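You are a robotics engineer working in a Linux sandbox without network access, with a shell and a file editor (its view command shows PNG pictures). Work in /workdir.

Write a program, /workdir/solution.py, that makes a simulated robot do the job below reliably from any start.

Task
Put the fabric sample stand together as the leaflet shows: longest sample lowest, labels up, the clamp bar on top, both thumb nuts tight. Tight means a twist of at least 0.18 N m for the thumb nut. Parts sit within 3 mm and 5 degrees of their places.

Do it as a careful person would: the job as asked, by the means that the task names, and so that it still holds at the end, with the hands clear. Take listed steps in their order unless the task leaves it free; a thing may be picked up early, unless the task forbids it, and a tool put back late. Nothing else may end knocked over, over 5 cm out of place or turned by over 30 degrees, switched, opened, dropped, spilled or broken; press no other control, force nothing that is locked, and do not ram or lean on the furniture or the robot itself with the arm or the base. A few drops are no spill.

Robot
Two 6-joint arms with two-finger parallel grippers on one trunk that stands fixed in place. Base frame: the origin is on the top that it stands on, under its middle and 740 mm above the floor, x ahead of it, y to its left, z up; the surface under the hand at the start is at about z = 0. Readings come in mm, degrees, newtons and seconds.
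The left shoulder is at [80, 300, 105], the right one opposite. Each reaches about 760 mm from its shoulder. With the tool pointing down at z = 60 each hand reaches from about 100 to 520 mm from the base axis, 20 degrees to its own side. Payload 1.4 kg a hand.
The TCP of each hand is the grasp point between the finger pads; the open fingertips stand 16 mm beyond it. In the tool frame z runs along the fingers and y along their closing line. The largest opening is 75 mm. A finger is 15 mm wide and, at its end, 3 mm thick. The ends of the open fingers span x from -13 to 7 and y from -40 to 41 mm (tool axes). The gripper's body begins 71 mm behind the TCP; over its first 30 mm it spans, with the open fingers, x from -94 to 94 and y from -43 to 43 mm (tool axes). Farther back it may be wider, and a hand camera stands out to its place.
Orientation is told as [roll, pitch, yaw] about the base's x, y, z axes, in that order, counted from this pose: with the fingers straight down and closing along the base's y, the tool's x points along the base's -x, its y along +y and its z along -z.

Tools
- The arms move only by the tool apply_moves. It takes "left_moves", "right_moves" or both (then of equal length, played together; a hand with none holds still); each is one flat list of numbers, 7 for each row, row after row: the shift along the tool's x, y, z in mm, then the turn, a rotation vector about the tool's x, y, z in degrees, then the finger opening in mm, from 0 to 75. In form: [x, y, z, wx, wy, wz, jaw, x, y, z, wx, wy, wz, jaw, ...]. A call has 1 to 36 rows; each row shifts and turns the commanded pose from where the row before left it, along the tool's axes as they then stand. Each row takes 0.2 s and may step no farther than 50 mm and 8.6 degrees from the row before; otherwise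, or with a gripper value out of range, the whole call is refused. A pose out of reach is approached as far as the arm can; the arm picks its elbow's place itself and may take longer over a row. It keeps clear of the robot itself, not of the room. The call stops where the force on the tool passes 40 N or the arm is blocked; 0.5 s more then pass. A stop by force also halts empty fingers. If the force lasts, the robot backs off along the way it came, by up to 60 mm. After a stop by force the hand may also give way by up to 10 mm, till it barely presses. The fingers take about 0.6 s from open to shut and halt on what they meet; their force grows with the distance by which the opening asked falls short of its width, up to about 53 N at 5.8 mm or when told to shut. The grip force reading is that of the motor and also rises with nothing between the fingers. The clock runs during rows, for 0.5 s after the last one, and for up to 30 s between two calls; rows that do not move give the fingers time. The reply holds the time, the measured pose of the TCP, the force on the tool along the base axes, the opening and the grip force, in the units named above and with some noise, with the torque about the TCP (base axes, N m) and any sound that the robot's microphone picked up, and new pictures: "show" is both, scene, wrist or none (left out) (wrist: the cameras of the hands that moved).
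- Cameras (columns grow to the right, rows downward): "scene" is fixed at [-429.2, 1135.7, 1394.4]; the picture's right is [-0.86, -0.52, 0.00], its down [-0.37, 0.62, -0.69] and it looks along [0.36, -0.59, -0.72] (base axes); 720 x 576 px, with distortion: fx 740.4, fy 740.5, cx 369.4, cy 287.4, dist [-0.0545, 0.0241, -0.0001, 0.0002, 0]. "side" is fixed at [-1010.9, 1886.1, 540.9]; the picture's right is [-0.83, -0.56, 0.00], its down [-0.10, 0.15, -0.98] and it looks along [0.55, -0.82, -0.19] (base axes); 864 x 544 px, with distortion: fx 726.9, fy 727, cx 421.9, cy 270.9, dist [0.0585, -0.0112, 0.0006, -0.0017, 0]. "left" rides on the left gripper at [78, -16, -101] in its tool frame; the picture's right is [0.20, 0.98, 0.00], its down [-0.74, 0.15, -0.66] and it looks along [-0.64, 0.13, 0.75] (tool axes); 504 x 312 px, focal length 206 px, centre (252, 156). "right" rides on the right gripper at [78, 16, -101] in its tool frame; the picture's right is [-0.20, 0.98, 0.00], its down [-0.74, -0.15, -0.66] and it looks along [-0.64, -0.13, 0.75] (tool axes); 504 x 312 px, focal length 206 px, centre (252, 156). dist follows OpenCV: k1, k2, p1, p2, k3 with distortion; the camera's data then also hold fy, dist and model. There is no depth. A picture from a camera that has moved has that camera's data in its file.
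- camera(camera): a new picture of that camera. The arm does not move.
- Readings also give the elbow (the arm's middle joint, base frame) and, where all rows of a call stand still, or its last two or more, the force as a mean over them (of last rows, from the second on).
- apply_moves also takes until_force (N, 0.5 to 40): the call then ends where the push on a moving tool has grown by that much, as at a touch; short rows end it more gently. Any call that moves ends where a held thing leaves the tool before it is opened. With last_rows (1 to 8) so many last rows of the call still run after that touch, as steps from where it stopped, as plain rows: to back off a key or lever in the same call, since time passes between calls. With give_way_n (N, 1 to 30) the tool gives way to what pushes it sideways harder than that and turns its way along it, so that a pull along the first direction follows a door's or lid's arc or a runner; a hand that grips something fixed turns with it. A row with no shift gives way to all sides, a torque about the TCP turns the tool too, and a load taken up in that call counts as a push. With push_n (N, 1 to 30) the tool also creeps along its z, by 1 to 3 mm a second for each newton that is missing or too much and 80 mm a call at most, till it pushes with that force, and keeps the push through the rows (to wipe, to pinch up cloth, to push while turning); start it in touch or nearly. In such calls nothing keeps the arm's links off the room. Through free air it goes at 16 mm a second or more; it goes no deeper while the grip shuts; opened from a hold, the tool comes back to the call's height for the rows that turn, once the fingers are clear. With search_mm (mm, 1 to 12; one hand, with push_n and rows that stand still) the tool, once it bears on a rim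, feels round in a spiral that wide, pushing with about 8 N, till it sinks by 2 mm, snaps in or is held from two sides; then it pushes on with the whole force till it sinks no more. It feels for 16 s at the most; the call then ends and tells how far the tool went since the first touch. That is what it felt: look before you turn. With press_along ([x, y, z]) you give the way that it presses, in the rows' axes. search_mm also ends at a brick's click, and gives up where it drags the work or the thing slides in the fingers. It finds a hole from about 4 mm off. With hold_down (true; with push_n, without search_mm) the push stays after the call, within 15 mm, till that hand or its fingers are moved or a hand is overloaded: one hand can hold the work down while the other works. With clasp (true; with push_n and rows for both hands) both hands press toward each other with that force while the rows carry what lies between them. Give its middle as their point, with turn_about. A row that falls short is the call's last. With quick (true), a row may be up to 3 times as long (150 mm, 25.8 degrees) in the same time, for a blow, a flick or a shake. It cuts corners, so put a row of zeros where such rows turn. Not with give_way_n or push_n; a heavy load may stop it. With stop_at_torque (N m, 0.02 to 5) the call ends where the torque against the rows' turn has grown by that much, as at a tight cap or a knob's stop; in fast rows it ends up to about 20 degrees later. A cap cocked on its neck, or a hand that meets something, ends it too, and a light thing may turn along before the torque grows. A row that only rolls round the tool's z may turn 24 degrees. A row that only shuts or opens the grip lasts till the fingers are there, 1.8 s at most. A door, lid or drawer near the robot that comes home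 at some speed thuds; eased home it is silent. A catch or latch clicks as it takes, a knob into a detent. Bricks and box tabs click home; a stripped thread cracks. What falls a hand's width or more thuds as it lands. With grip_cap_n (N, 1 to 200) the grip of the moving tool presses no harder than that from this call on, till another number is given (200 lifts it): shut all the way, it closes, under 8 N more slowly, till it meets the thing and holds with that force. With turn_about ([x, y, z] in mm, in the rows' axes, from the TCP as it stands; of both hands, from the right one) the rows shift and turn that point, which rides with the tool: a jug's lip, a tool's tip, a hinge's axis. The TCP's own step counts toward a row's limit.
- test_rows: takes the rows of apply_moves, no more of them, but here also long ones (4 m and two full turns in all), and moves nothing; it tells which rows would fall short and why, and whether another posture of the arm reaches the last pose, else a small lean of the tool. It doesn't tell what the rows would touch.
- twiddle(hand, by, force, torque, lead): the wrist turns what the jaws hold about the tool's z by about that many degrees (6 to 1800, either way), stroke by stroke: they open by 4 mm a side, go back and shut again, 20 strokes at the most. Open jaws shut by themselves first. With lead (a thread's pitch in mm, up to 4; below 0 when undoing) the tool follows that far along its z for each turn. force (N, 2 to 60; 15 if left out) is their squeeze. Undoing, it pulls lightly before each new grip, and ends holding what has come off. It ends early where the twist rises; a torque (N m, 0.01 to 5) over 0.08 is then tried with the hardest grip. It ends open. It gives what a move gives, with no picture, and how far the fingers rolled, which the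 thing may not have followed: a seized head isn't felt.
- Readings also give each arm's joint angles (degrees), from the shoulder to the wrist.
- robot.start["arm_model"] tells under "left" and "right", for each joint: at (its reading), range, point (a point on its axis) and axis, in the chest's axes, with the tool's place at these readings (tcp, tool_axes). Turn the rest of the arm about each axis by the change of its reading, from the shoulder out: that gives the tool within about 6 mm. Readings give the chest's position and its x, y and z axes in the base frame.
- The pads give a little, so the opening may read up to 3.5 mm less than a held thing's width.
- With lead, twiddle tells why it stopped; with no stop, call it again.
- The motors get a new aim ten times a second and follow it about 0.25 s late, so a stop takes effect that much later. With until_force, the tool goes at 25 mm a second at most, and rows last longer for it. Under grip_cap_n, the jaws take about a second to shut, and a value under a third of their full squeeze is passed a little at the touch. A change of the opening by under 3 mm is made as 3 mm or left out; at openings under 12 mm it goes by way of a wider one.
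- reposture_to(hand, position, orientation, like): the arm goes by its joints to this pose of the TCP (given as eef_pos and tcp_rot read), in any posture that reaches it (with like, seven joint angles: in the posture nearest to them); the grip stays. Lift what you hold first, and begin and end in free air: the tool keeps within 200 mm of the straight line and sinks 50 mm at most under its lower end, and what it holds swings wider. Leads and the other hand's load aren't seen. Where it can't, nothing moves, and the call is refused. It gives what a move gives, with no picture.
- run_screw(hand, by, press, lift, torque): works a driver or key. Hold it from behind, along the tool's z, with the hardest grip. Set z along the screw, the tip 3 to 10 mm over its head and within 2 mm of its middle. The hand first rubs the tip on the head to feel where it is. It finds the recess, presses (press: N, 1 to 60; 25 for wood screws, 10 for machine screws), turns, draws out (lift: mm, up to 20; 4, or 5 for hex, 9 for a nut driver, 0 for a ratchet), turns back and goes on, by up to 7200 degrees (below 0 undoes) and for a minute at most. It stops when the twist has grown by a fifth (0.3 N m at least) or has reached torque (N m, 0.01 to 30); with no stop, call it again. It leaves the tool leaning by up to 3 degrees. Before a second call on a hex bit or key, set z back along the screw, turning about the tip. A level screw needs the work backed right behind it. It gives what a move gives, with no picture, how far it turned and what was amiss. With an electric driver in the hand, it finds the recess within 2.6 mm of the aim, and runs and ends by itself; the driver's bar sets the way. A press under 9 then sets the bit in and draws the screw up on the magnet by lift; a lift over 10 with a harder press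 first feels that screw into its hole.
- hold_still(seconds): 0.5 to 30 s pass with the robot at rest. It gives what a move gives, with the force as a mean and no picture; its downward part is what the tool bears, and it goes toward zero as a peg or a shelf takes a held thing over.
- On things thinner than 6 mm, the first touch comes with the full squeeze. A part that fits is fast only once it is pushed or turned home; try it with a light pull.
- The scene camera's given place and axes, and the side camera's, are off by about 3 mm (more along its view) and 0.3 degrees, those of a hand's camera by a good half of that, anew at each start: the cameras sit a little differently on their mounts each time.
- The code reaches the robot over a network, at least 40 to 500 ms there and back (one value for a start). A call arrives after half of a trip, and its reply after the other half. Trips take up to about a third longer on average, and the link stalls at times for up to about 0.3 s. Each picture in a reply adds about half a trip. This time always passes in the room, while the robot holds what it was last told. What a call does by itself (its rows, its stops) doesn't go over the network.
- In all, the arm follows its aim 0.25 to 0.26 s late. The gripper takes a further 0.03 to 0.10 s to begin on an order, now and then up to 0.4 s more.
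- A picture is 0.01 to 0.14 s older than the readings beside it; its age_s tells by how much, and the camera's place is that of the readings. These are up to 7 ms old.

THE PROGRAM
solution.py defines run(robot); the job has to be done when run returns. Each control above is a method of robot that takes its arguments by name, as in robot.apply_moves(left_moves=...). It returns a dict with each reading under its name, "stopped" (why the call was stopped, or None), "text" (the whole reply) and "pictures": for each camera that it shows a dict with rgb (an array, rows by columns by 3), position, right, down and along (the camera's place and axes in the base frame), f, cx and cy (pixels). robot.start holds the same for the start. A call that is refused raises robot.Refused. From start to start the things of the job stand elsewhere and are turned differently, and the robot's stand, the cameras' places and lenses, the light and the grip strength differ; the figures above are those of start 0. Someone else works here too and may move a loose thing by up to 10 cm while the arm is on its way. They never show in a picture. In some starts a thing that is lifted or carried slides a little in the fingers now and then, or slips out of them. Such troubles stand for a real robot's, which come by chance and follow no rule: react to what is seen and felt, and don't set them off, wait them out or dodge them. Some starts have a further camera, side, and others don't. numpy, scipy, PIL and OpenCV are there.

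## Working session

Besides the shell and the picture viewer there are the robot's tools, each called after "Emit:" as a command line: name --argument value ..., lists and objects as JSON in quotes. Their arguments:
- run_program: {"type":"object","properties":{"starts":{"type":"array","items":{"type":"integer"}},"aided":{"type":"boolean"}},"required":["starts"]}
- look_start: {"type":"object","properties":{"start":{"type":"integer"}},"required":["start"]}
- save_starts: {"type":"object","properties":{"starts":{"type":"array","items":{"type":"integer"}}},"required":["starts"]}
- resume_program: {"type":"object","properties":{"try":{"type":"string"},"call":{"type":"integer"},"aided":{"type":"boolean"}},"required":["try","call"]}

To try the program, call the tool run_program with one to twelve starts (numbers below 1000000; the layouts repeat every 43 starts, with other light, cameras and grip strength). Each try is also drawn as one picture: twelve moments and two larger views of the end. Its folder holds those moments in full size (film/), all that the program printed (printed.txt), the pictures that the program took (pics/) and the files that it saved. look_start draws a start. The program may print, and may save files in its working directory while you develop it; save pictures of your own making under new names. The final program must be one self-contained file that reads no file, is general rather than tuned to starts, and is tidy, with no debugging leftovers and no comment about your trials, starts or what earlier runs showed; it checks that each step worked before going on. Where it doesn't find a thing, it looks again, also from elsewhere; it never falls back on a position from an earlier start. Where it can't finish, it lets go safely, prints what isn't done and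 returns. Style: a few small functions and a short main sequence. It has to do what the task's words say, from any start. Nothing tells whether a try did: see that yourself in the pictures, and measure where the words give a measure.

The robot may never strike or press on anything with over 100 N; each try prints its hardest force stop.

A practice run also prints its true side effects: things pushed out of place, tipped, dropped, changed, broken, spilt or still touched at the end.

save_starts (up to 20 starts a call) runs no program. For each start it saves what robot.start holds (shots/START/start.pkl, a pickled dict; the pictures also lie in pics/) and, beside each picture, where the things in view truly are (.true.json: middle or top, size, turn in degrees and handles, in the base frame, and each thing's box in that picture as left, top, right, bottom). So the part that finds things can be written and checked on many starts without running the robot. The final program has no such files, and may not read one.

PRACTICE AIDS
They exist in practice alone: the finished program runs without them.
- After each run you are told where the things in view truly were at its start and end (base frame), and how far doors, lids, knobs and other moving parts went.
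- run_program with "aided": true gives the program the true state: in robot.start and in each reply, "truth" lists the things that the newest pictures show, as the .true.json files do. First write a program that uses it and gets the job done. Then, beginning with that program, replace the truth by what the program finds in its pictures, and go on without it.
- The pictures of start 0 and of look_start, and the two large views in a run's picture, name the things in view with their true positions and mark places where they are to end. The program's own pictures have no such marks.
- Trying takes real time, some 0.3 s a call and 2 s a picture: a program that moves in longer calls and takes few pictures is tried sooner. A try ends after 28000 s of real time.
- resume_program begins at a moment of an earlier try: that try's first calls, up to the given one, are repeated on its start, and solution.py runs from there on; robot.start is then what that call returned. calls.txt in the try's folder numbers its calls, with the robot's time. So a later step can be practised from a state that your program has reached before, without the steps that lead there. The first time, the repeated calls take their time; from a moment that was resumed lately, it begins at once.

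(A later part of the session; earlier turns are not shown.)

```bash
cd /workdir && cat src/d_map.py src/e_plan.py
```

```text
# ---------------------------------------------------------------- the map

JOINT_ERROR = np.array([0.6, 0.7, 1.0, 2.5, 2.0, 3.0])
JOINT_DRIFT = np.array([0.08, 0.08, 0.12, 0.12, 0.12, 0.12])
BACKLASH = np.array([0.135, 0.04, 0.02, 0.03, 0.12, 0.13])
STAND_ERROR = np.array([3.0, 3.0, 4.0, 0.4, 0.7, 0.2])
BACKLASH_ERROR = np.array([0.05, 0.02, 0.02, 0.03, 0.06, 0.06])
MOUNT_ERROR = np.array([2.0, 2.0, 2.0, 0.3, 0.3, 0.3])
SCENE_ERROR = np.array([4.0, 4.0, 4.0, 0.3, 0.3, 0.3])
SCALE_ERROR = np.full(6, 0.6)
REST_JOINTS = np.array([0.0, 25.0, 73.5, 81.5, 0.0, 0.0])
GRIP_ERROR = np.array([1.3, 0.8, 1.0, 0.7, 0.7, 1.5])
SLIP_ERROR = np.array([4.0, 0.5, 2.0, 1.0, 4.0, 1.0])
FIND_ERROR = np.array([8.0, 8.0, 12.0, 3.0, 3.0, 4.0])


class World:
    """A Kalman filter over the places of the parts and the errors of arms and cameras."""

    def __init__(self, start):
        self.parts = kit()
        self.foot = self.parts[0]
        self.mounts = {side: inv(read_pose(start, side)) @ camera_frame(start["pictures"][side]) for side in BASES}
        self.postures = {side: inverse(side, read_pose(start, side)) for side in BASES}
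        self.last_joints = dict(self.postures)
        self.bench = self.leaflet = None
        arm_error = np.r_[JOINT_ERROR, JOINT_DRIFT, SCALE_ERROR, BACKLASH_ERROR, STAND_ERROR, MOUNT_ERROR]
        spreads = [arm_error, arm_error, SCENE_ERROR] + [np.ones(3)] * len(self.parts)
        ends = np.cumsum([len(spread) for spread in spreads])
        slots = [slice(end - len(spread), end) for end, spread in zip(ends, spreads)]
        self.slots = dict(zip(("left", "right", "scene"), slots))
        for part, slot in zip(self.parts, slots[3:]):
            part.slot = slot
        self.state, self.covariance = np.zeros(ends[-1]), np.diag(np.concatenate(spreads)**2)

    def frame(self, part):
        frame = planar(*self.state[part.slot], part.base)
        return self.frame(self.foot) @ frame if part.where == "stand" else frame

    def place(self, part, frame, where="table", spread=15.0):
        """Forget what was known of the part's place and start afresh from frame."""
        if where == "stand":
            frame = inv(self.frame(self.foot)) @ frame
        self.state[part.slot] = *frame[:2, 3], heading(frame[:3, 0])
        self.covariance[part.slot], self.covariance[:, part.slot] = 0, 0
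        self.covariance[part.slot, part.slot] = np.diag([spread, spread, min(spread / 2, 10)])**2
        part.where, part.base = where, 0.0 if where == "table" else frame[2, 3]

    def on(self, *places):
        return [part for part in self.parts if part.where in places]

    def blockers(self, but=None):
        return [(part.size, self.frame(part)) for part in self.on("table", "stand") if part is not but]

    def joint_error(self, side, readings, slack, errors=None):
        """How far the links stand from their motors; slack runs from -1 to 1 through the gears' play."""
        offset, drift, scale, backlash = (self.state[self.slots[side]] if errors is None else errors)[:24].reshape(4, 6)
        return offset + drift + scale * (readings - REST_JOINTS) / 100 - (BACKLASH + backlash) * slack

    def stand(self, side, errors=None):
        """The shift and tilt of an arm's base; the readings are zeroed so that they hold at rest."""
        errors, base = self.state[self.slots[side]] if errors is None else errors, pose((*BASES[side], 0))
        read, true = forward(side, [REST_JOINTS, REST_JOINTS + errors[:6]])[:, :3, 3]
        return pose(read - true) @ nudged(base, errors[24:30]) @ inv(base)

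    def camera(self, view, errors):
        if view.name not in BASES:
            return nudged(camera_frame(view.picture), errors)
        joints = view.readings + self.joint_error(view.name, view.readings, view.slack, errors)
        tool = self.stand(view.name, errors) @ forward(view.name, joints)
        return tool @ nudged(self.mounts[view.name], errors[30:])

    def aim_view(self, view):
        errors = self.state[self.slots[view.name]]
        view.camera = self.camera(view, errors)
        if view.name in BASES:
            view.tool = view.camera @ inv(nudged(self.mounts[view.name], errors[30:]))

    def age(self, side, joints):
        """Let the part of an arm's error that hangs on its posture fade with the way it has gone."""
        keep = np.exp(-0.05 - norm(joints - self.last_joints[side]) / 60)
        drift = np.arange(6, 12) + self.slots[side].start
        self.state[drift] *= keep
        self.covariance[drift] *= keep
        self.covariance[:, drift] *= keep
        self.covariance[drift, drift] += (1 - keep**2) * JOINT_DRIFT**2
        self.last_joints[side] = joints

    def rows(self, view, part, points, pull):
        """How the pixels of these points of the part answer to the state."""
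        rows = np.zeros((len(points), len(self.state)))
        rows[:, self.slots[view.name]] = -twist_rows(points, pull, view.camera[:3, 3]) @ view.by_errors
        rows[:, part.slot] = twist_rows(points, pull, self.frame(part)[:3, 3])[:, [0, 1, 5]]
        return rows

    def spot_rows(self, view, part, spots):
        """How the pixels of these spots, given in the part's frame, answer to the state."""
        points = apply(self.frame(part), spots).repeat(2, axis=0)
        return self.rows(view, part, points, view.pull(points, np.tile(np.eye(2), (len(spots), 1))))

    def doubt(self, view, part):
        """By how many pixels the part may stand off its expected place in the view."""
        rows = self.spot_rows(view, part, spots_in_view(view, part, self.frame(part)))
        return np.sqrt((rows @ self.covariance * rows).sum() / 4)

    def sight(self, view, part, frame):
        """Take in that the part shows at frame; if the map can't explain that, the part has been moved."""
        spots = spots_in_view(view, part, frame)
        for _ in range(3):
            rows = self.spot_rows(view, part, spots)
            misfit = (view.project(apply(frame, spots))[0] - view.project(apply(self.frame(part), spots))[0]).ravel()
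            weights = inv(rows @ self.covariance @ rows.T + 3.0**2 * np.eye(8))
            if part.where == "table" and misfit @ weights @ misfit < 25:
                gain = self.covariance @ rows.T @ weights
                self.state += gain @ misfit
                self.covariance -= gain @ rows @ self.covariance
                break
            self.place(part, frame, spread=60.0)
        self.aim_view(view)

    def absorb(self, view, parts):
        """Fit the state to the edges of these parts in the view."""
        prior, information = self.state.copy(), inv(self.covariance)
        widest = 2.5 * max(self.doubt(view, part) for part in parts)
        for radius in [wide for wide in (16, 12, 8) if wide < widest] + [6, 4, 3, 2, 2]:
            total, push = information.copy(), information @ (prior - self.state)
            for part in parts:
                points, pull, misfit, weight = measure(view, part, self.frame(part), self.blockers(part), radius)
                rows = self.rows(view, part, points, pull)
                far = np.maximum(1.0, norm(points - view.camera[:3, 3], axis=1) / 280)
                weighted = rows.T * weight / (max(1.0, radius / 2) * far)**2
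                total, push = total + weighted @ rows, push + weighted @ misfit
            self.state += np.linalg.solve(total, push)
            self.aim_view(view)
        self.covariance = inv(total)

    def confirm(self, view, parts):
        """Fit the state to those of the parts that the view shows where the map has them, and return these."""
        while parts:
            before = self.state.copy(), self.covariance.copy()
            self.absorb(view, parts)
            kept = [part for part in parts if shown(view, part, self.frame(part), self.blockers(part))]
            if kept == parts:
                break
            self.state, self.covariance = before
            self.aim_view(view)
            parts = kept
        return parts

    def in_view(self, view):
        """The parts on the table that should show well enough to be measured, the best marked first."""
        ranges = {part: norm(self.frame(part)[:3, 3] - view.camera[:3, 3]) for part in self.on("table")}
        near = [part for part in ranges if view.name == "scene" or ranges[part] < 520]
        return [part for part in sorted(near, key=lambda part: (part.kind != "sample", ranges[part]))
                if len(visible_edges(view, part, self.frame(part), self.blockers(part))[0]) > 12]

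    def view(self, name, picture, opening=0.0, slack=0.0):
        """The picture with the best known place of its camera and with the gripper masked."""
        view = View(name, picture)
        if name in BASES:
            view.readings, view.slack = inverse(name, view.camera @ inv(self.mounts[name])), slack
            view.camera = self.mounts[name]
            finger = FINGER + [0, opening / 2, 0]
            for hull in (finger, finger * [1, -1, 1], PALM):
                view.cover(hull)
            self.age(name, view.readings)
        view.by_errors = sensitivity(lambda errors: self.camera(view, errors), self.state[self.slots[name]])
        self.aim_view(view)
        return view


def spots_in_view(view, part, frame):
    """Four spots around the part's face, in its frame, spread over as much of it as the picture holds."""
    rim = part.outline()[0] + UP * part.size[2]
    seen = view.shows(apply(frame, rim))
    rim = rim[seen] if seen.sum() > 3 else rim
    return rim[(np.arange(1, 8, 2) * len(rim)) // 8]


def fit_frame(view, part, frame, pivot, spread, radii, blockers=(), holes=True):
    """The part's frame that suits its edges and holes in the view; spread tells how far off it may be about pivot."""
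    axes, origin, moved = np.kron(np.eye(2), pivot[:3, :3]), pivot[:3, 3], np.zeros(6)
    information = axes @ np.diag(spread**-2.0) @ axes.T
    for radius in radii:
        points, pull, misfit, weight = measure(view, part, frame, blockers, radius, holes)
        rows = twist_rows(points, pull, origin)
        weighted = rows.T * weight / max(1.0, radius / 2)**2
        change = np.linalg.solve(information + weighted @ rows, weighted @ misfit - information @ moved)
        frame, moved = nudged(pose(origin), change) @ pose(-origin) @ frame, moved + change
    return frame
# ---------------------------------------------------------------- room to move

ROOM, CRUISE = 30.0, 140.0
TABLE = (pose((0, 0, -100)), np.array([2000.0, 2000.0, 100.0]), 0.0)
LEAFLET_TILT, LEAFLET_SIZE = 29.0, (420.0, 303.0)
FINGER_BALLS = np.array([[-9, 1.5, 14, 2], [4, 1.5, 14, 2], [-10, 4, 2, 5], [2, 4, 2, 5], [-14, 8, -18, 9],
                         [0, 8, -18, 9], [-22, 14, -45, 15], [-2, 14, -45, 15]], float)
BODY_BALLS = np.array([[x, y, -86, 15] for x in (-78, -45, -12) for y in (-48, -16, 16, 48)]
                      + [[78, y, -101, 20] for y in (-16, 16)]
                      + [[35, 0, -105, 15], [-44, 0, -130, 38], [-44, 0, -175, 42]], float)
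TABLE_SIZE, WALL_BEHIND, WALL_RIGHT = (860.0, 1200.0), 415.0, 595.0
PARKED = np.array([0.0, -18.0, 118.0, 62.0, 0.0, 0.0])
WHOLE_HAND = np.array([[0, 0, -25, 52], [-44, 0, -100, 70], [65, 0, -101, 36], [-44, 0, -175, 45]], float)
POLE_BALLS = np.array([[0, 0, 0, 64], [0, 0, 35, 60], [0, 0, 85, 42], [-160, 0, 600, 40], [-165, 0, 680, 45]]
                      + [[-0.37 * rise, 0, 110 + rise, 30] for rise in range(0, 460, 40)]
                      + [[-100, y, 660, 55] for y in (-45, 0, 45)], float)


def placed(frames, balls):
    """Balls (x, y, z, radius) carried by frames."""
    middles = apply(frames, balls[:, :3])
    return np.concatenate([middles, np.broadcast_to(balls[:, 3:], middles.shape[:-1] + (1,))], -1)


def part_balls(part):
    rim = part.outline(step=14)[0]
    points = np.r_[rim * (1 - part.size[2] / np.array(part.size)), rim[:len(rim) // 2] * [1, 0, 0]]
    return np.c_[points + UP * part.size[2] / 2, np.full(len(points), part.size[2] / 2)]


def hand_balls(jaw):
    finger = FINGER_BALLS + [0, jaw / 2, 0, 0]
    return np.r_[finger, finger * [1, -1, 1, 1], BODY_BALLS]


def link_balls(side, joints):
    """Balls over the upper arm, the forearm and the wrist's motor."""
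    points = arm_points(side, joints)
    shares = np.array([[0.35, 0.65, 0, 0], [0, 1, 0, 0], [0, 0.7, 0.3, 0], [0, 0.35, 0.65, 0], [0, 0, 1, 0]])
    forearm = points[..., 2, :] - points[..., 1, :]
    motor = points[..., 3, :] + 60 * forearm / norm(forearm, axis=-1, keepdims=True)
    middles = np.concatenate([shares @ points, motor[..., None, :]], -2)
    radii = np.broadcast_to([[45.0], [65], [65], [50], [42], [45]], middles.shape[:-1] + (1,))
    return np.concatenate([middles, radii], -1)


def arm_balls(side, joints, carried):
    return np.concatenate([placed(forward(side, joints), carried), link_balls(side, joints)], -2)


def box(size, frame):
    """An obstacle: the frame of its middle, its half sizes, and a radius that rounds it."""
    return frame @ pose(UP * size[2] / 2), np.array(size) / 2, 0.0


def balls_as_obstacles(balls):
    return [(pose(ball[:3]), np.zeros(3), ball[3]) for ball in balls]


def board(leaflet):
    """The leaflet's board, from the frame of its lower edge."""
    return box((4, *LEAFLET_SIZE), leaflet @ pose(turn=rot((0, LEAFLET_TILT, 0))))


def fixtures(world):
    """The robot's own base and, once they are known, the walls and the leaflet."""
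    things = balls_as_obstacles(POLE_BALLS)
    for base in BASES.values():
        things += [box((76, 204, 5), pose((*base, 0))), box((90, 90, 150), pose((*base, 0)))]
    if world.bench is not None:
        things += [box((200, 4000, 2000), world.bench @ pose((WALL_BEHIND + 100, 0, -100))),
                   box((4000, 200, 2000), world.bench @ pose((0, -WALL_RIGHT - 100, -100)))]
        things += [box((7, 7, z), world.frame(world.foot) @ pose((x, y, 0))) for x, y, z in POSTS]
    if world.leaflet is not None:
        things += [board(world.leaflet), box((190, LEAFLET_SIZE[0], 4), world.leaflet @ pose((93, 0, 0)))]
    return things


def obstacles(world, side=None, but=(), postures=None):
    """What the arm on this side has to keep clear of, with the other arm parked or as postures has it."""
    things = fixtures(world)
    for other in set(BASES) - {side} if side else ():
        things += balls_as_obstacles(arm_balls(other, postures[other] if postures else PARKED, WHOLE_HAND))
    return things + [box(part.size, world.frame(part)) for part in world.on("table", "stand") if part not in but]


def clearance(balls, things):
    """The least gap between each set of balls and the obstacles, up to ROOM."""
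    middles, gap = balls[..., :3].reshape(-1, 3), np.full(balls[..., 0].size, np.inf)
    for frame, half, radius in things:
        reach = np.abs(frame[:3, :3]) @ half + radius + balls[..., 3].max() + ROOM
        near = np.flatnonzero(np.abs(middles[:, 0] - frame[0, 3]) < reach[0])
        near = near[(np.abs(middles[near, 1:] - frame[1:3, 3]) < reach[1:]).all(1)]
        beyond = np.abs((middles[near] - frame[:3, 3]) @ frame[:3, :3]) - half
        gap[near] = np.minimum(gap[near], norm(np.maximum(beyond, 0), axis=1) + np.minimum(beyond.max(1), 0) - radius)
    return np.minimum((gap.reshape(balls.shape[:-1]) - balls[..., 3]).min(-1), ROOM)


def strain(joints):
    """A cost that grows toward the ends of the joints' ranges and with a straight elbow."""
    margin = np.minimum(joints - JOINT_LOW, JOINT_HIGH - joints)
    cost = (np.maximum(0, 1 - margin / [15, 15, 40, 10, 15, 15])**2).sum(-1) + (joints[..., 5] / 200)**2
    return np.where(margin.min(-1) < 0, np.inf, cost)


def rate(side, tools, jaw=None, things=(), rise=20.0):
    """The cost of coming down to these tool poses; endless where one is out of reach or blocked."""
    joints = inverse(side, tools)
    cost = strain(joints) + strain(inverse(side, raised(tools, rise))) / 2
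    within = np.isfinite(cost)
    if things and within.any():
        gap = clearance(arm_balls(side, joints[within], hand_balls(jaw)), things)
        cost[within] += np.where(gap < 1, np.inf, 3 * np.maximum(0, 1 - gap / 12)**2)
    return cost


def lifted(side, joints, height):
    """Joints with the tool that much higher: straight up as far as is easy, the rest by the shoulder."""
    tool = forward(side, joints)
    rises = np.linspace(0, height, 9)
    straight = inverse(side, np.array([raised(tool, rise) for rise in rises]))
    best = np.argmin(np.minimum(strain(straight), 9) - rises / 60)
    lever = norm(tool[:2, 3] - BASES[side]) - SHOULDER_OUT
    return (straight[best] if best else joints) - SHOULDER * np.degrees((height - rises[best]) / lever)


def route(world, side, start, goal, carried):
    """Joint values that lead from start to goal with the most room, or None."""
    things = obstacles(world, side, postures=world.postures) + [TABLE]
    leave, arrive = (lifted(side, joints, max(0, CRUISE - forward(side, joints)[2, 3])) for joints in (start, goal))
    paths = [[start, goal], [start, leave, arrive, goal]]
    for reach, (height, lean) in product((200, 290, 380), ((160, 12), (230, 30))):
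        hub = inverse(side, tool_pose((*(BASES[side] + [reach, 0]), height), 0, lean))
        first, second = (np.r_[end[0], hub[1:5], end[5]] for end in (start, goal))
        paths += [[start, leave, (first + second) / 2, arrive, goal], [start, leave, first, second, arrive, goal],
                  [start, leave, first, np.r_[first[:5], 0], np.r_[second[:5], 0], second, arrive, goal]]
    costs = []
    for path in paths:
        joints = np.concatenate([np.linspace(here, there, int(norm((there - here) * LEVERS) / 20) + 2)
                                 for here, there in zip(path, path[1:])])
        gap = clearance(arm_balls(side, joints, carried), things)
        blocked = gap.min() < min(3, gap[0] - 2, gap[-1] - 2)
        costs.append(np.inf if blocked else len(joints) + 20 * ((1 - gap / ROOM)**2).sum())
        if gap.min() >= min(gap[0], gap[-1]) - 1 and (gap < ROOM).sum() < 8:
            return path[1:]
    return paths[np.argmin(costs)][1:] if np.isfinite(min(costs)) else None


# ---------------------------------------------------------------- grasps and plans

LEANS = (0, 8, 15, 20, 24, 28, 33, 38)


@dataclass
class Plan:
    """Which arm takes a part how, and whether it mounts it, lays it down or drags it at the target."""
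    cost: float
    action: str
    side: str
    grasp: np.ndarray
    target: np.ndarray


def opening(part):
    return part.size[1] + 18


def grasps(part):
    """Tool poses in the part's frame, with their costs for carrying it and for mounting it."""
    if part.kind == "nut":
        yaws, leans = np.array(list(product(range(0, 360, 15), LEANS))).T
        tools = [tool_pose(unit(yaw) * lean / 20, yaw, lean) for yaw, lean in zip(yaws, leans)]
        return np.array(tools) @ TIP, 0 * leans, ((leans - 12) / 25)**2
    reach = part.size[0] / 2 - 12
    alongs = np.linspace(-reach, reach, int(reach / 6) + 1)
    yaws, alongs, leans = np.array(list(product((0, 180), alongs, LEANS))).T
    tools = [tool_pose((along, 0, 0), yaw, lean) for yaw, along, lean in zip(yaws, alongs, leans)]
    past_hole = alongs * np.cos(np.radians(yaws)) - part.holes[0, 0]
    mounting = (past_hole / 45)**2 + ((leans - 18) / 20)**2
    return np.array(tools) @ TIP, (alongs / 70)**2 + (leans / 60)**2, mounting


def seats(world, part):
    """The frames that are right for the part on the stand, in the foot's frame."""
    mounted = world.on("stand")
    if part.kind == "nut":
        post = POSTS[-1 - sum(other.kind == "nut" for other in mounted)]
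        return np.array([planar(*post[:2], yaw, post[2] - NUT_LEAD_IN) for yaw in range(0, 360, 15)])
    height = world.foot.size[2] + 0.6 + sum(other.size[2] for other in mounted)
    along = POSTS[1, 0] - part.holes[1, 0]
    return np.array([planar(along, 0, yaw, height) for yaw in ((0, 180) if part.kind == "bar" else (0,))])


def mounting_costs(world, part, side, tools):
    """For each grasp the cost of mounting the part with it, and the seat that suits it best."""
    frames = seats(world, part)
    things = obstacles(world, side, but=[part, world.foot] + world.on("stand"))
    seated = world.frame(world.foot) @ frames[:, None] @ tools
    over_posts = raised(seated, POSTS[0, 2] + 15 - frames[0, 2, 3])
    cost = 2 * rate(side, over_posts, rise=8)
    if part.kind != "nut":
        cost += rate(side, seated, opening(part), things, rise=0) / 2
    return cost.min(0), frames[cost.argmin(0)]


def free_spots(world, part):
    """Frames on the table where the part would lie clear of everything."""
    yaws = range(0, 360, 20) if part.kind != "nut" else (0,)
    spots = np.array([planar(*spot) for spot in product(range(140, 520, 25), range(-475, 500, 25), yaws)])
    corners = apply(spots, np.array(list(product((-0.5, 0.5), (-0.5, 0.5), (0,)))) * part.size)
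    on_table = (np.abs(apply(inv(world.bench), corners)[..., :2]) < np.array(TABLE_SIZE) / 2 - 50).all((1, 2))
    spots, things = spots[on_table & (corners[..., 0].min(-1) > 60)], obstacles(world, but=[part])
    if world.foot.where == "lost":
        things.append(box(np.add(world.foot.size, [150, 150, 0]), world.frame(world.foot)))
    spots = spots[clearance(placed(spots, np.array([[0, 0, 4, part.size[1] / 2]])), things) > 10]
    return spots[clearance(placed(spots, part_balls(part)), things) > 14]


def transfers(world, part, tools, pick, mount):
    """Plans that lay the part on a free spot from which it can be mounted."""
    spots, things = free_spots(world, part), {side: obstacles(world, side, but=[part]) for side in BASES}

    def cheapest(costs, check_room):
        best = {side: np.argsort(costs[side])[:14] for side in BASES}
        totals = np.hstack([costs[side][best[side]] + rate(side, spots[:, None] @ tools[best[side]], opening(part),
                                                           things[side] if check_room else ()) for side in BASES])
        choices = [(side, tools[index]) for side in BASES for index in best[side]]
        return totals.min(1), [choices[k] for k in totals.argmin(1)]

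    if len(spots):
        spots = spots[np.argsort(cheapest(pick, False)[0] + np.minimum(cheapest(mount, False)[0], 20))[:250]]
        (laying, choices), taking = cheapest(pick, True), cheapest(mount, True)[0]
        for spot, cost, choice in zip(spots, 2.5 + laying + np.minimum(taking, 20), choices):
            yield Plan(cost, "lay", *choice, spot)


def drags(world, part):
    """Plans that press the shut fingers on the part and draw it toward an arm."""
    frame = world.frame(part)
    inset = 1 - np.array([24, 24, 0]) / part.size
    for side, point in product(BASES, apply(frame, part.outline(step=30)[0] * inset + UP * part.size[2])):
        things, outward = obstacles(world, side, but=[part]), point - [*BASES[side], point[2]]
        tools = np.array([tool_pose(point, heading(outward), lean) @ planar(0, 0, roll) @ TIP
                          for lean, roll in product((15, 25, 35, 42, 48, 54), (0, -90, 90))])
        cost = rate(side, tools, 0, things + [TABLE], rise=0) + np.arange(len(tools)) / 30
        for way in np.arange(30, norm(outward) - 380, 30):
            shift = pose(-way * outward / norm(outward))
            if not np.isfinite(cost.min()) or clearance(placed(shift @ frame, part_balls(part)), things) < 8:
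                break
            total = cost + rate(side, shift @ tools, 0, things + [TABLE])
            yield Plan(9 + total.min() + (norm(outward) - way - 380) / 40, "drag", side,
                       inv(frame) @ tools[total.argmin()], shift @ frame)


def plan_for(world, part):
    """The best plan that mounts the part or brings it nearer to that, or None."""
    tools, carrying, mounting = grasps(part)
    plans, pick, mount = [], {}, {}
    for side in BASES:
        pick[side] = carrying + rate(side, world.frame(part) @ tools, opening(part), obstacles(world, side, [part]))
        cost, seat = mounting_costs(world, part, side, tools)
        total, mount[side] = pick[side] + cost + mounting, carrying + cost + mounting
        plans.append(Plan(total.min(), "mount", side, tools[total.argmin()], seat[total.argmin()]))
    if min(plan.cost for plan in plans) > 3.5:
        plans += transfers(world, part, tools, pick, mount)
    if min(plan.cost for plan in plans) > 9 and part.kind != "nut":
        plans += drags(world, part)
    best = min(plans, key=lambda plan: plan.cost)
    return best if np.isfinite(best.cost) else None
```

```bash
cd /workdir && cat src/f_arm.py src/g_find.py
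```

```text
# ---------------------------------------------------------------- the arms

DEAD_BAND = np.array([0.25, 0.9, 0.65, 0.8, 0.75, 0.75])


class Trouble(Exception):
    """A step didn't work."""


class Arm:
    """One arm, driven in joint space with a lead that makes up for the friction in its joints."""

    def __init__(self, robot, world, side):
        self.robot, self.world, self.side = robot, world, side
        self.reply = robot.start
        self.restart()
        self.way, self.slack, self.trim = np.zeros((3, 6))
        self.jaw = 75.0
        self.part = self.hold = None

    def sensed(self, name):
        return self.reply[f"{self.side}_{name}"]

    @property
    def readings(self):
        return inverse(self.side, read_pose(self.reply, self.side))

    @property
    def joints(self):
        """Where the links truly stand."""
        return self.readings + self.world.joint_error(self.side, self.readings, self.slack)

    @property
    def tool(self):
        return self.world.stand(self.side) @ forward(self.side, self.joints)

    @property
    def load(self):
        """The frame of the part in the hand."""
        return self.tool @ self.hold

    def solve(self, poses):
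        return inverse(self.side, inv(self.world.stand(self.side)) @ poses)

    def rows_to(self, aim, step):
        """Rows that take the command to these joints, rounded as the robot rounds them."""
        for count in range(1, 200):
            poses = forward(self.side, np.linspace(self.aim, aim, count + 1))
            changes = inv(poses[:-1]) @ poses[1:]
            if norm(changes[:, :3, 3], axis=1).max() <= step and norm(rotvec(changes[:, :3, :3]), axis=1).max() <= 8.4:
                break
        self.aim, rows = np.array(aim), []
        for target in poses[1:]:
            change = inv(self.command) @ target
            shift, turn = change[:3, 3].round(1), rotvec(change[:3, :3]).round(2)
            self.command = self.command @ pose(shift, rot(turn))
            rows.append([*shift, *turn, self.jaw])
        return np.array(rows)

    def restart(self):
        self.aim, self.command = self.readings, read_pose(self.reply, self.side)

    def play(self, aims, step=45.0, rest=1, **options):
        """Send the command through these joint values."""
        rows = np.concatenate([self.rows_to(aim, step) for aim in [*aims, *[aims[-1]] * rest]])
        for chunk in np.array_split(rows, -(-len(rows) // 36)):
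            self.reply = self.robot.apply_moves(**{self.side + "_moves": chunk.ravel().tolist()}, **options)
            self.world.postures[self.side] = self.readings
            if self.reply["stopped"] or "out of reach" in self.reply["text"]:
                self.restart()
                raise Trouble(f"the {self.side} arm was stopped")

    def sync(self):
        """Make sure of the commanded pose; the hand has to be in free air."""
        self.restart()
        self.reply = self.robot.reposture_to(hand=self.side, position=self.sensed("eef_pos"),
                                             orientation=self.sensed("tcp_rot"))

    def move(self, path, **options):
        """Bring the links through these angles."""
        aims, passed = [], [self.readings]
        for before, after in zip([self.joints, *path], path):
            self.way = np.where(abs(after - before) * LEVERS > 0.3, np.sign(after - before), self.way)
            passed.append(after - self.world.joint_error(self.side, after, self.way))
            aims.append(passed[-1] + self.way * DEAD_BAND + self.trim)
        self.play(aims, **options)
        self.track(passed[:-1])

    def track(self, passed):
        """Follow the play in the gears along the readings passed."""
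        for change in np.diff([*passed, self.readings], axis=0):
            self.slack = np.clip(self.slack + change / BACKLASH.max(), -1, 1)

    def travel(self, goal):
        """Go to these joint values by a free route."""
        carried = hand_balls(self.jaw if self.part is None else self.part.size[1])
        if self.part:
            carried = np.r_[carried, placed(self.hold, part_balls(self.part))]
        path = route(self.world, self.side, self.joints, goal, carried)
        if path is None:
            raise Trouble(f"the {self.side} arm has no free way")
        self.trim[:] = 0
        self.move(path, rest=3)

    def above(self, target, height):
        return lifted(self.side, self.solve(target), height)

    def rise(self, height):
        self.move([lifted(self.side, self.joints, height * share) for share in (0.3, 0.6, 1)], step=15)

    def line(self, target, spacing=25.0, **options):
        """Move the tool straight to the target."""
        start = self.tool
        twist = twist_between(start, target)
        count = int(max(norm(twist[:3]) / spacing, norm(twist[3:]) / 8)) + 1
        self.move(self.solve(np.array([nudged(start, twist * (k + 1) / count) for k in range(count)])), **options)

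    def hover(self, target, rise=10.0):
        """Come to the target from above, each joint always from the same side, and learn from what is missed."""
        goal, above = self.solve(target), self.above(target, rise)
        way = np.where(abs(goal - above) * LEVERS > 4, np.sign(goal - above), 1)
        back = above - way * np.maximum(0, 4 / LEVERS - way * (goal - above))
        self.move([above, back, back, (back + goal) / 2, goal])
        self.trim += (0.5 - 0.2 * SHOULDER) * np.clip(goal - self.joints, -1.5, 1.5)

    def dip(self, depth):
        """Lower the tool by the shoulder alone, which leaves its place over the stand as it is."""
        start = self.readings
        lever = norm(self.tool[:2, 3] - BASES[self.side]) - SHOULDER_OUT
        self.play([start + self.trim + SHOULDER * (np.degrees(depth / lever) + DEAD_BAND)], step=5)
        self.track([start])

    def grip(self, jaw, **options):
        self.jaw = jaw
        self.play([self.aim], rest=2, **options)

    def grips(self, part):
        return abs(self.sensed("width") - part.size[1] + 1.2) < 2.5

    def look(self):
        picture = self.robot.camera(camera=self.side)["pictures"][self.side]
        return self.world.view(self.side, picture, self.sensed("width"), self.slack)
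# ---------------------------------------------------------------- finding things

CELL = 3.0
CELLS = np.stack(np.meshgrid(np.arange(-150, 1000, CELL), np.arange(-850, 850, CELL), [0], indexing="ij"), -1)[:, :, 0]
CUBE = np.array(list(product((-1, 1), repeat=3)))


def hide_robot(world, view):
    """Mask the arms, the pole and the leaflet."""
    view.cover_balls(POLE_BALLS)
    for side, base in BASES.items():
        view.cover(CUBE * [40, 104, 4] + [*base, 4])
        if side != view.name:
            joints = world.postures[side]
            upper_arm = np.linspace([*base, 40, 52], [*arm_points(side, joints)[1], 42], 10)
            view.cover_balls(np.r_[upper_arm, arm_balls(side, joints, WHOLE_HAND)])
    if world.leaflet is not None:
        frame, half, _ = board(world.leaflet)
        view.cover(apply(frame, CUBE * half))


def top_view(world, view, height):
    """The view seen from above, in parts of the table's colour, and where that is known."""
    points = CELLS + UP * height
    rays = view.camera[:3, 3] - points
    known = view.shows(points) & (rays[..., 2] > 0.3 * norm(rays, axis=-1))
    if world.bench is not None:
        known &= (np.abs(apply(inv(world.bench), points)[..., :2]) < np.array(TABLE_SIZE) / 2 - 10).all(-1)
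    else:
        known &= (points[..., 0] > 100) & (norm(points[..., :2] - [250, 0], axis=-1) < 450)
    colours = view.sample(view.project(points)[0])**(1 / GAMMA)
    return colours / table_colour(colours, known), known


def table_colour(colours, known):
    """The colour that the bare table has around each cell."""
    small, known = colours[::4, ::4], known[::4, ::4]
    if known.sum() < 30:
        return 1.0
    bright = small[known].sum(1) > np.percentile(small[known].sum(1), 30)
    table = np.median(small[known][bright], axis=0)
    for tolerance in (0.12, 0.06, 0.04):
        bare = known * np.exp(-(norm(tint(small**GAMMA) - tint(table**GAMMA), axis=-1) / tolerance)**4)
        weight = cv2.GaussianBlur(bare, (0, 0), 7)[..., None]
        table = (cv2.GaussianBlur(small * bare[..., None], (0, 0), 7) + 0.01 * table) / (weight + 0.01)
    return cv2.resize(table, colours.shape[1::-1]) + 1e-3


def likeness(part, colours):
    """From 1 for the part's own colour down to 0."""
    own = tint(np.array(part.colour)**GAMMA)
    scale = 0.05 + (0.35 if part.kind == "nut" else 0.16) * norm(own)
    return 1 / (1 + (norm((tint(colours**GAMMA) - own) * [0.7, 1, 1], axis=-1) / scale)**4)


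def candidates(world, view, part, blockers):
    """Frames where the view has a patch of the part's colour and shape, the best first."""
    colours, known = top_view(world, view, 8.5 if part.kind == "nut" else part.size[2])
    like = (likeness(part, cv2.GaussianBlur(colours, (0, 0), 0.8)) - 0.5) * known
    cells = 2 * np.argwhere(cv2.blur(like, (5, 5))[::2, ::2] > (0.0 if part.kind != "nut" else 0.01))
    cells = cells[cv2.blur(like, (31, 31))[tuple(cells.T)] != 0]
    for size, frame in blockers:
        cells = cells[(np.abs(apply(inv(frame), CELLS[tuple(cells.T)])[:, :2]) > np.array(size[:2]) / 2 + 5).any(1)]
    rim, normals = part.outline(step=16)
    yaws = np.arange(0, 1 if part.kind == "nut" else 180, 4)
    scores = np.zeros((len(yaws), len(cells)), np.float32)
    for score, yaw in zip(scores, yaws):
        for sign, points in ((1, rim - 6 * normals), (-1, rim + 7 * normals)):
            steps = np.int32((apply(planar(0, 0, yaw), points)[:, :2] / CELL).round()) @ [like.shape[1], 1]
            score += sign * like.take(cells @ [like.shape[1], 1] + steps[:, None], mode="wrap").mean(0)
    best, places = scores.max(0), CELLS[tuple(cells.T)]
    for _ in range(4):
        if len(best) and best.max() > {"foot": 0.4, "nut": 0.6}.get(part.kind, 0.27):
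            index = best.argmax()
            yield planar(*places[index, :2], yaws[scores[:, index].argmax()])
            best[norm(places - places[index], axis=1) < 30] = 0


def find(world, view, part, blockers):
    """The frame at which the view shows the part, or None."""
    for frame in candidates(world, view, part, blockers):
        frame = fit_frame(view, part, frame, frame, FIND_ERROR, (6, 4, 3), blockers, holes=False)
        if part.kind != "nut":
            turns = (0, 180) if part.kind == "sample" else (180 * (frame[0, 0] < 0),)
            frames = frame @ np.array([planar(along, 0, turn) for along, turn in product(np.arange(-60, 61, 1.5), turns)])
            scores = agreement(view, part, frames, blockers).reshape(-1, len(turns))
            frame = frames[cv2.blur(scores, (1, 3)).argmax()]
        frame = fit_frame(view, part, frame, frame, FIND_ERROR, (4, 3, 2, 2), blockers, holes=False)
        count, share = support(view, part, frame, blockers)
        if share > 0.5 and count > 0.5 * len(part.outline()[0]):
            if part.kind == "nut" or agreement(view, part, frame[None], blockers) > (0.6 if part.kind == "foot" else 1.6):
                return frame
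    return None


def locate(world, view, part, confirmed):
    """Search the view for the part and put it on the map; return whether that worked."""
    rivals = world.on("table") if part.kind == "nut" else confirmed
    rivals = rivals + world.on("stand") * (part is not world.foot)
    frame = find(world, view, part, [(other.size, world.frame(other)) for other in rivals if other is not part])
    if frame is None:
        return False
    before = world.state.copy(), world.covariance.copy(), part.where, part.base
    world.sight(view, part, frame)
    if world.confirm(view, [part]):
        return True
    world.state, world.covariance, part.where, part.base = before
    world.aim_view(view)
    return False


def observe(world, view):
    """Bring the map up to date with the view; return the parts that it shows."""
    hide_robot(world, view)
    confirmed = []
    for part in world.in_view(view):
        if part.kind != "nut" and world.doubt(view, part) > 5 and locate(world, view, part, confirmed):
            confirmed.append(part)
    sure = [part for part in world.in_view(view)
            if part not in confirmed and world.doubt(view, part) < (4 if part.kind == "nut" else 12)]
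    confirmed += world.confirm(view, sure)
    for part in world.in_view(view) + world.on("lost"):
        if part not in confirmed and locate(world, view, part, confirmed):
            confirmed.append(part)
    return confirmed


def leaflet_scores(views, frames):
    """For frames of the leaflet's lower edge: how clearly the views show a bright board there."""
    width, height = LEAFLET_SIZE
    rim, normals = Part("board", "board", (width, height, 0), None).outline(step=30)
    upright = pose(turn=rot((0, LEAFLET_TILT, 0)) @ [[0, 0, 1], [1, 0, 0], [0, 1, 0]]) @ pose((0, height / 2, 0))
    points, scores = apply(frames @ upright, np.r_[rim - 5 * normals, rim + 5 * normals]), 0
    for view in views:
        inside, outside = np.split(view.sample(view.project(points)[0]).sum(-1) + 0.01, 2, axis=1)
        seen = np.logical_and(*np.split(view.shows(points), 2, axis=1))
        scores += (np.clip(np.log(inside / outside) / 0.3, -0.5, 1) * seen).sum(1)
    return scores


def find_leaflet(world, views):
    """The frame of the lower edge of the leaflet, which stands behind the foot, or None."""
    best = world.bench @ pose((210, 0, 0))
    for steps, counts in (((8, 8, 3), (5, 16, 5)), ((2, 2, 0.7), (4, 4, 4))):
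        grid = product(*(step * np.arange(-count, count + 1) for step, count in zip(steps, counts)))
        frames = best @ np.array([planar(*entry) for entry in grid])
        scores = leaflet_scores(views, frames)
        best = frames[scores.argmax()]
    return best if scores.max() > 45 else None
```

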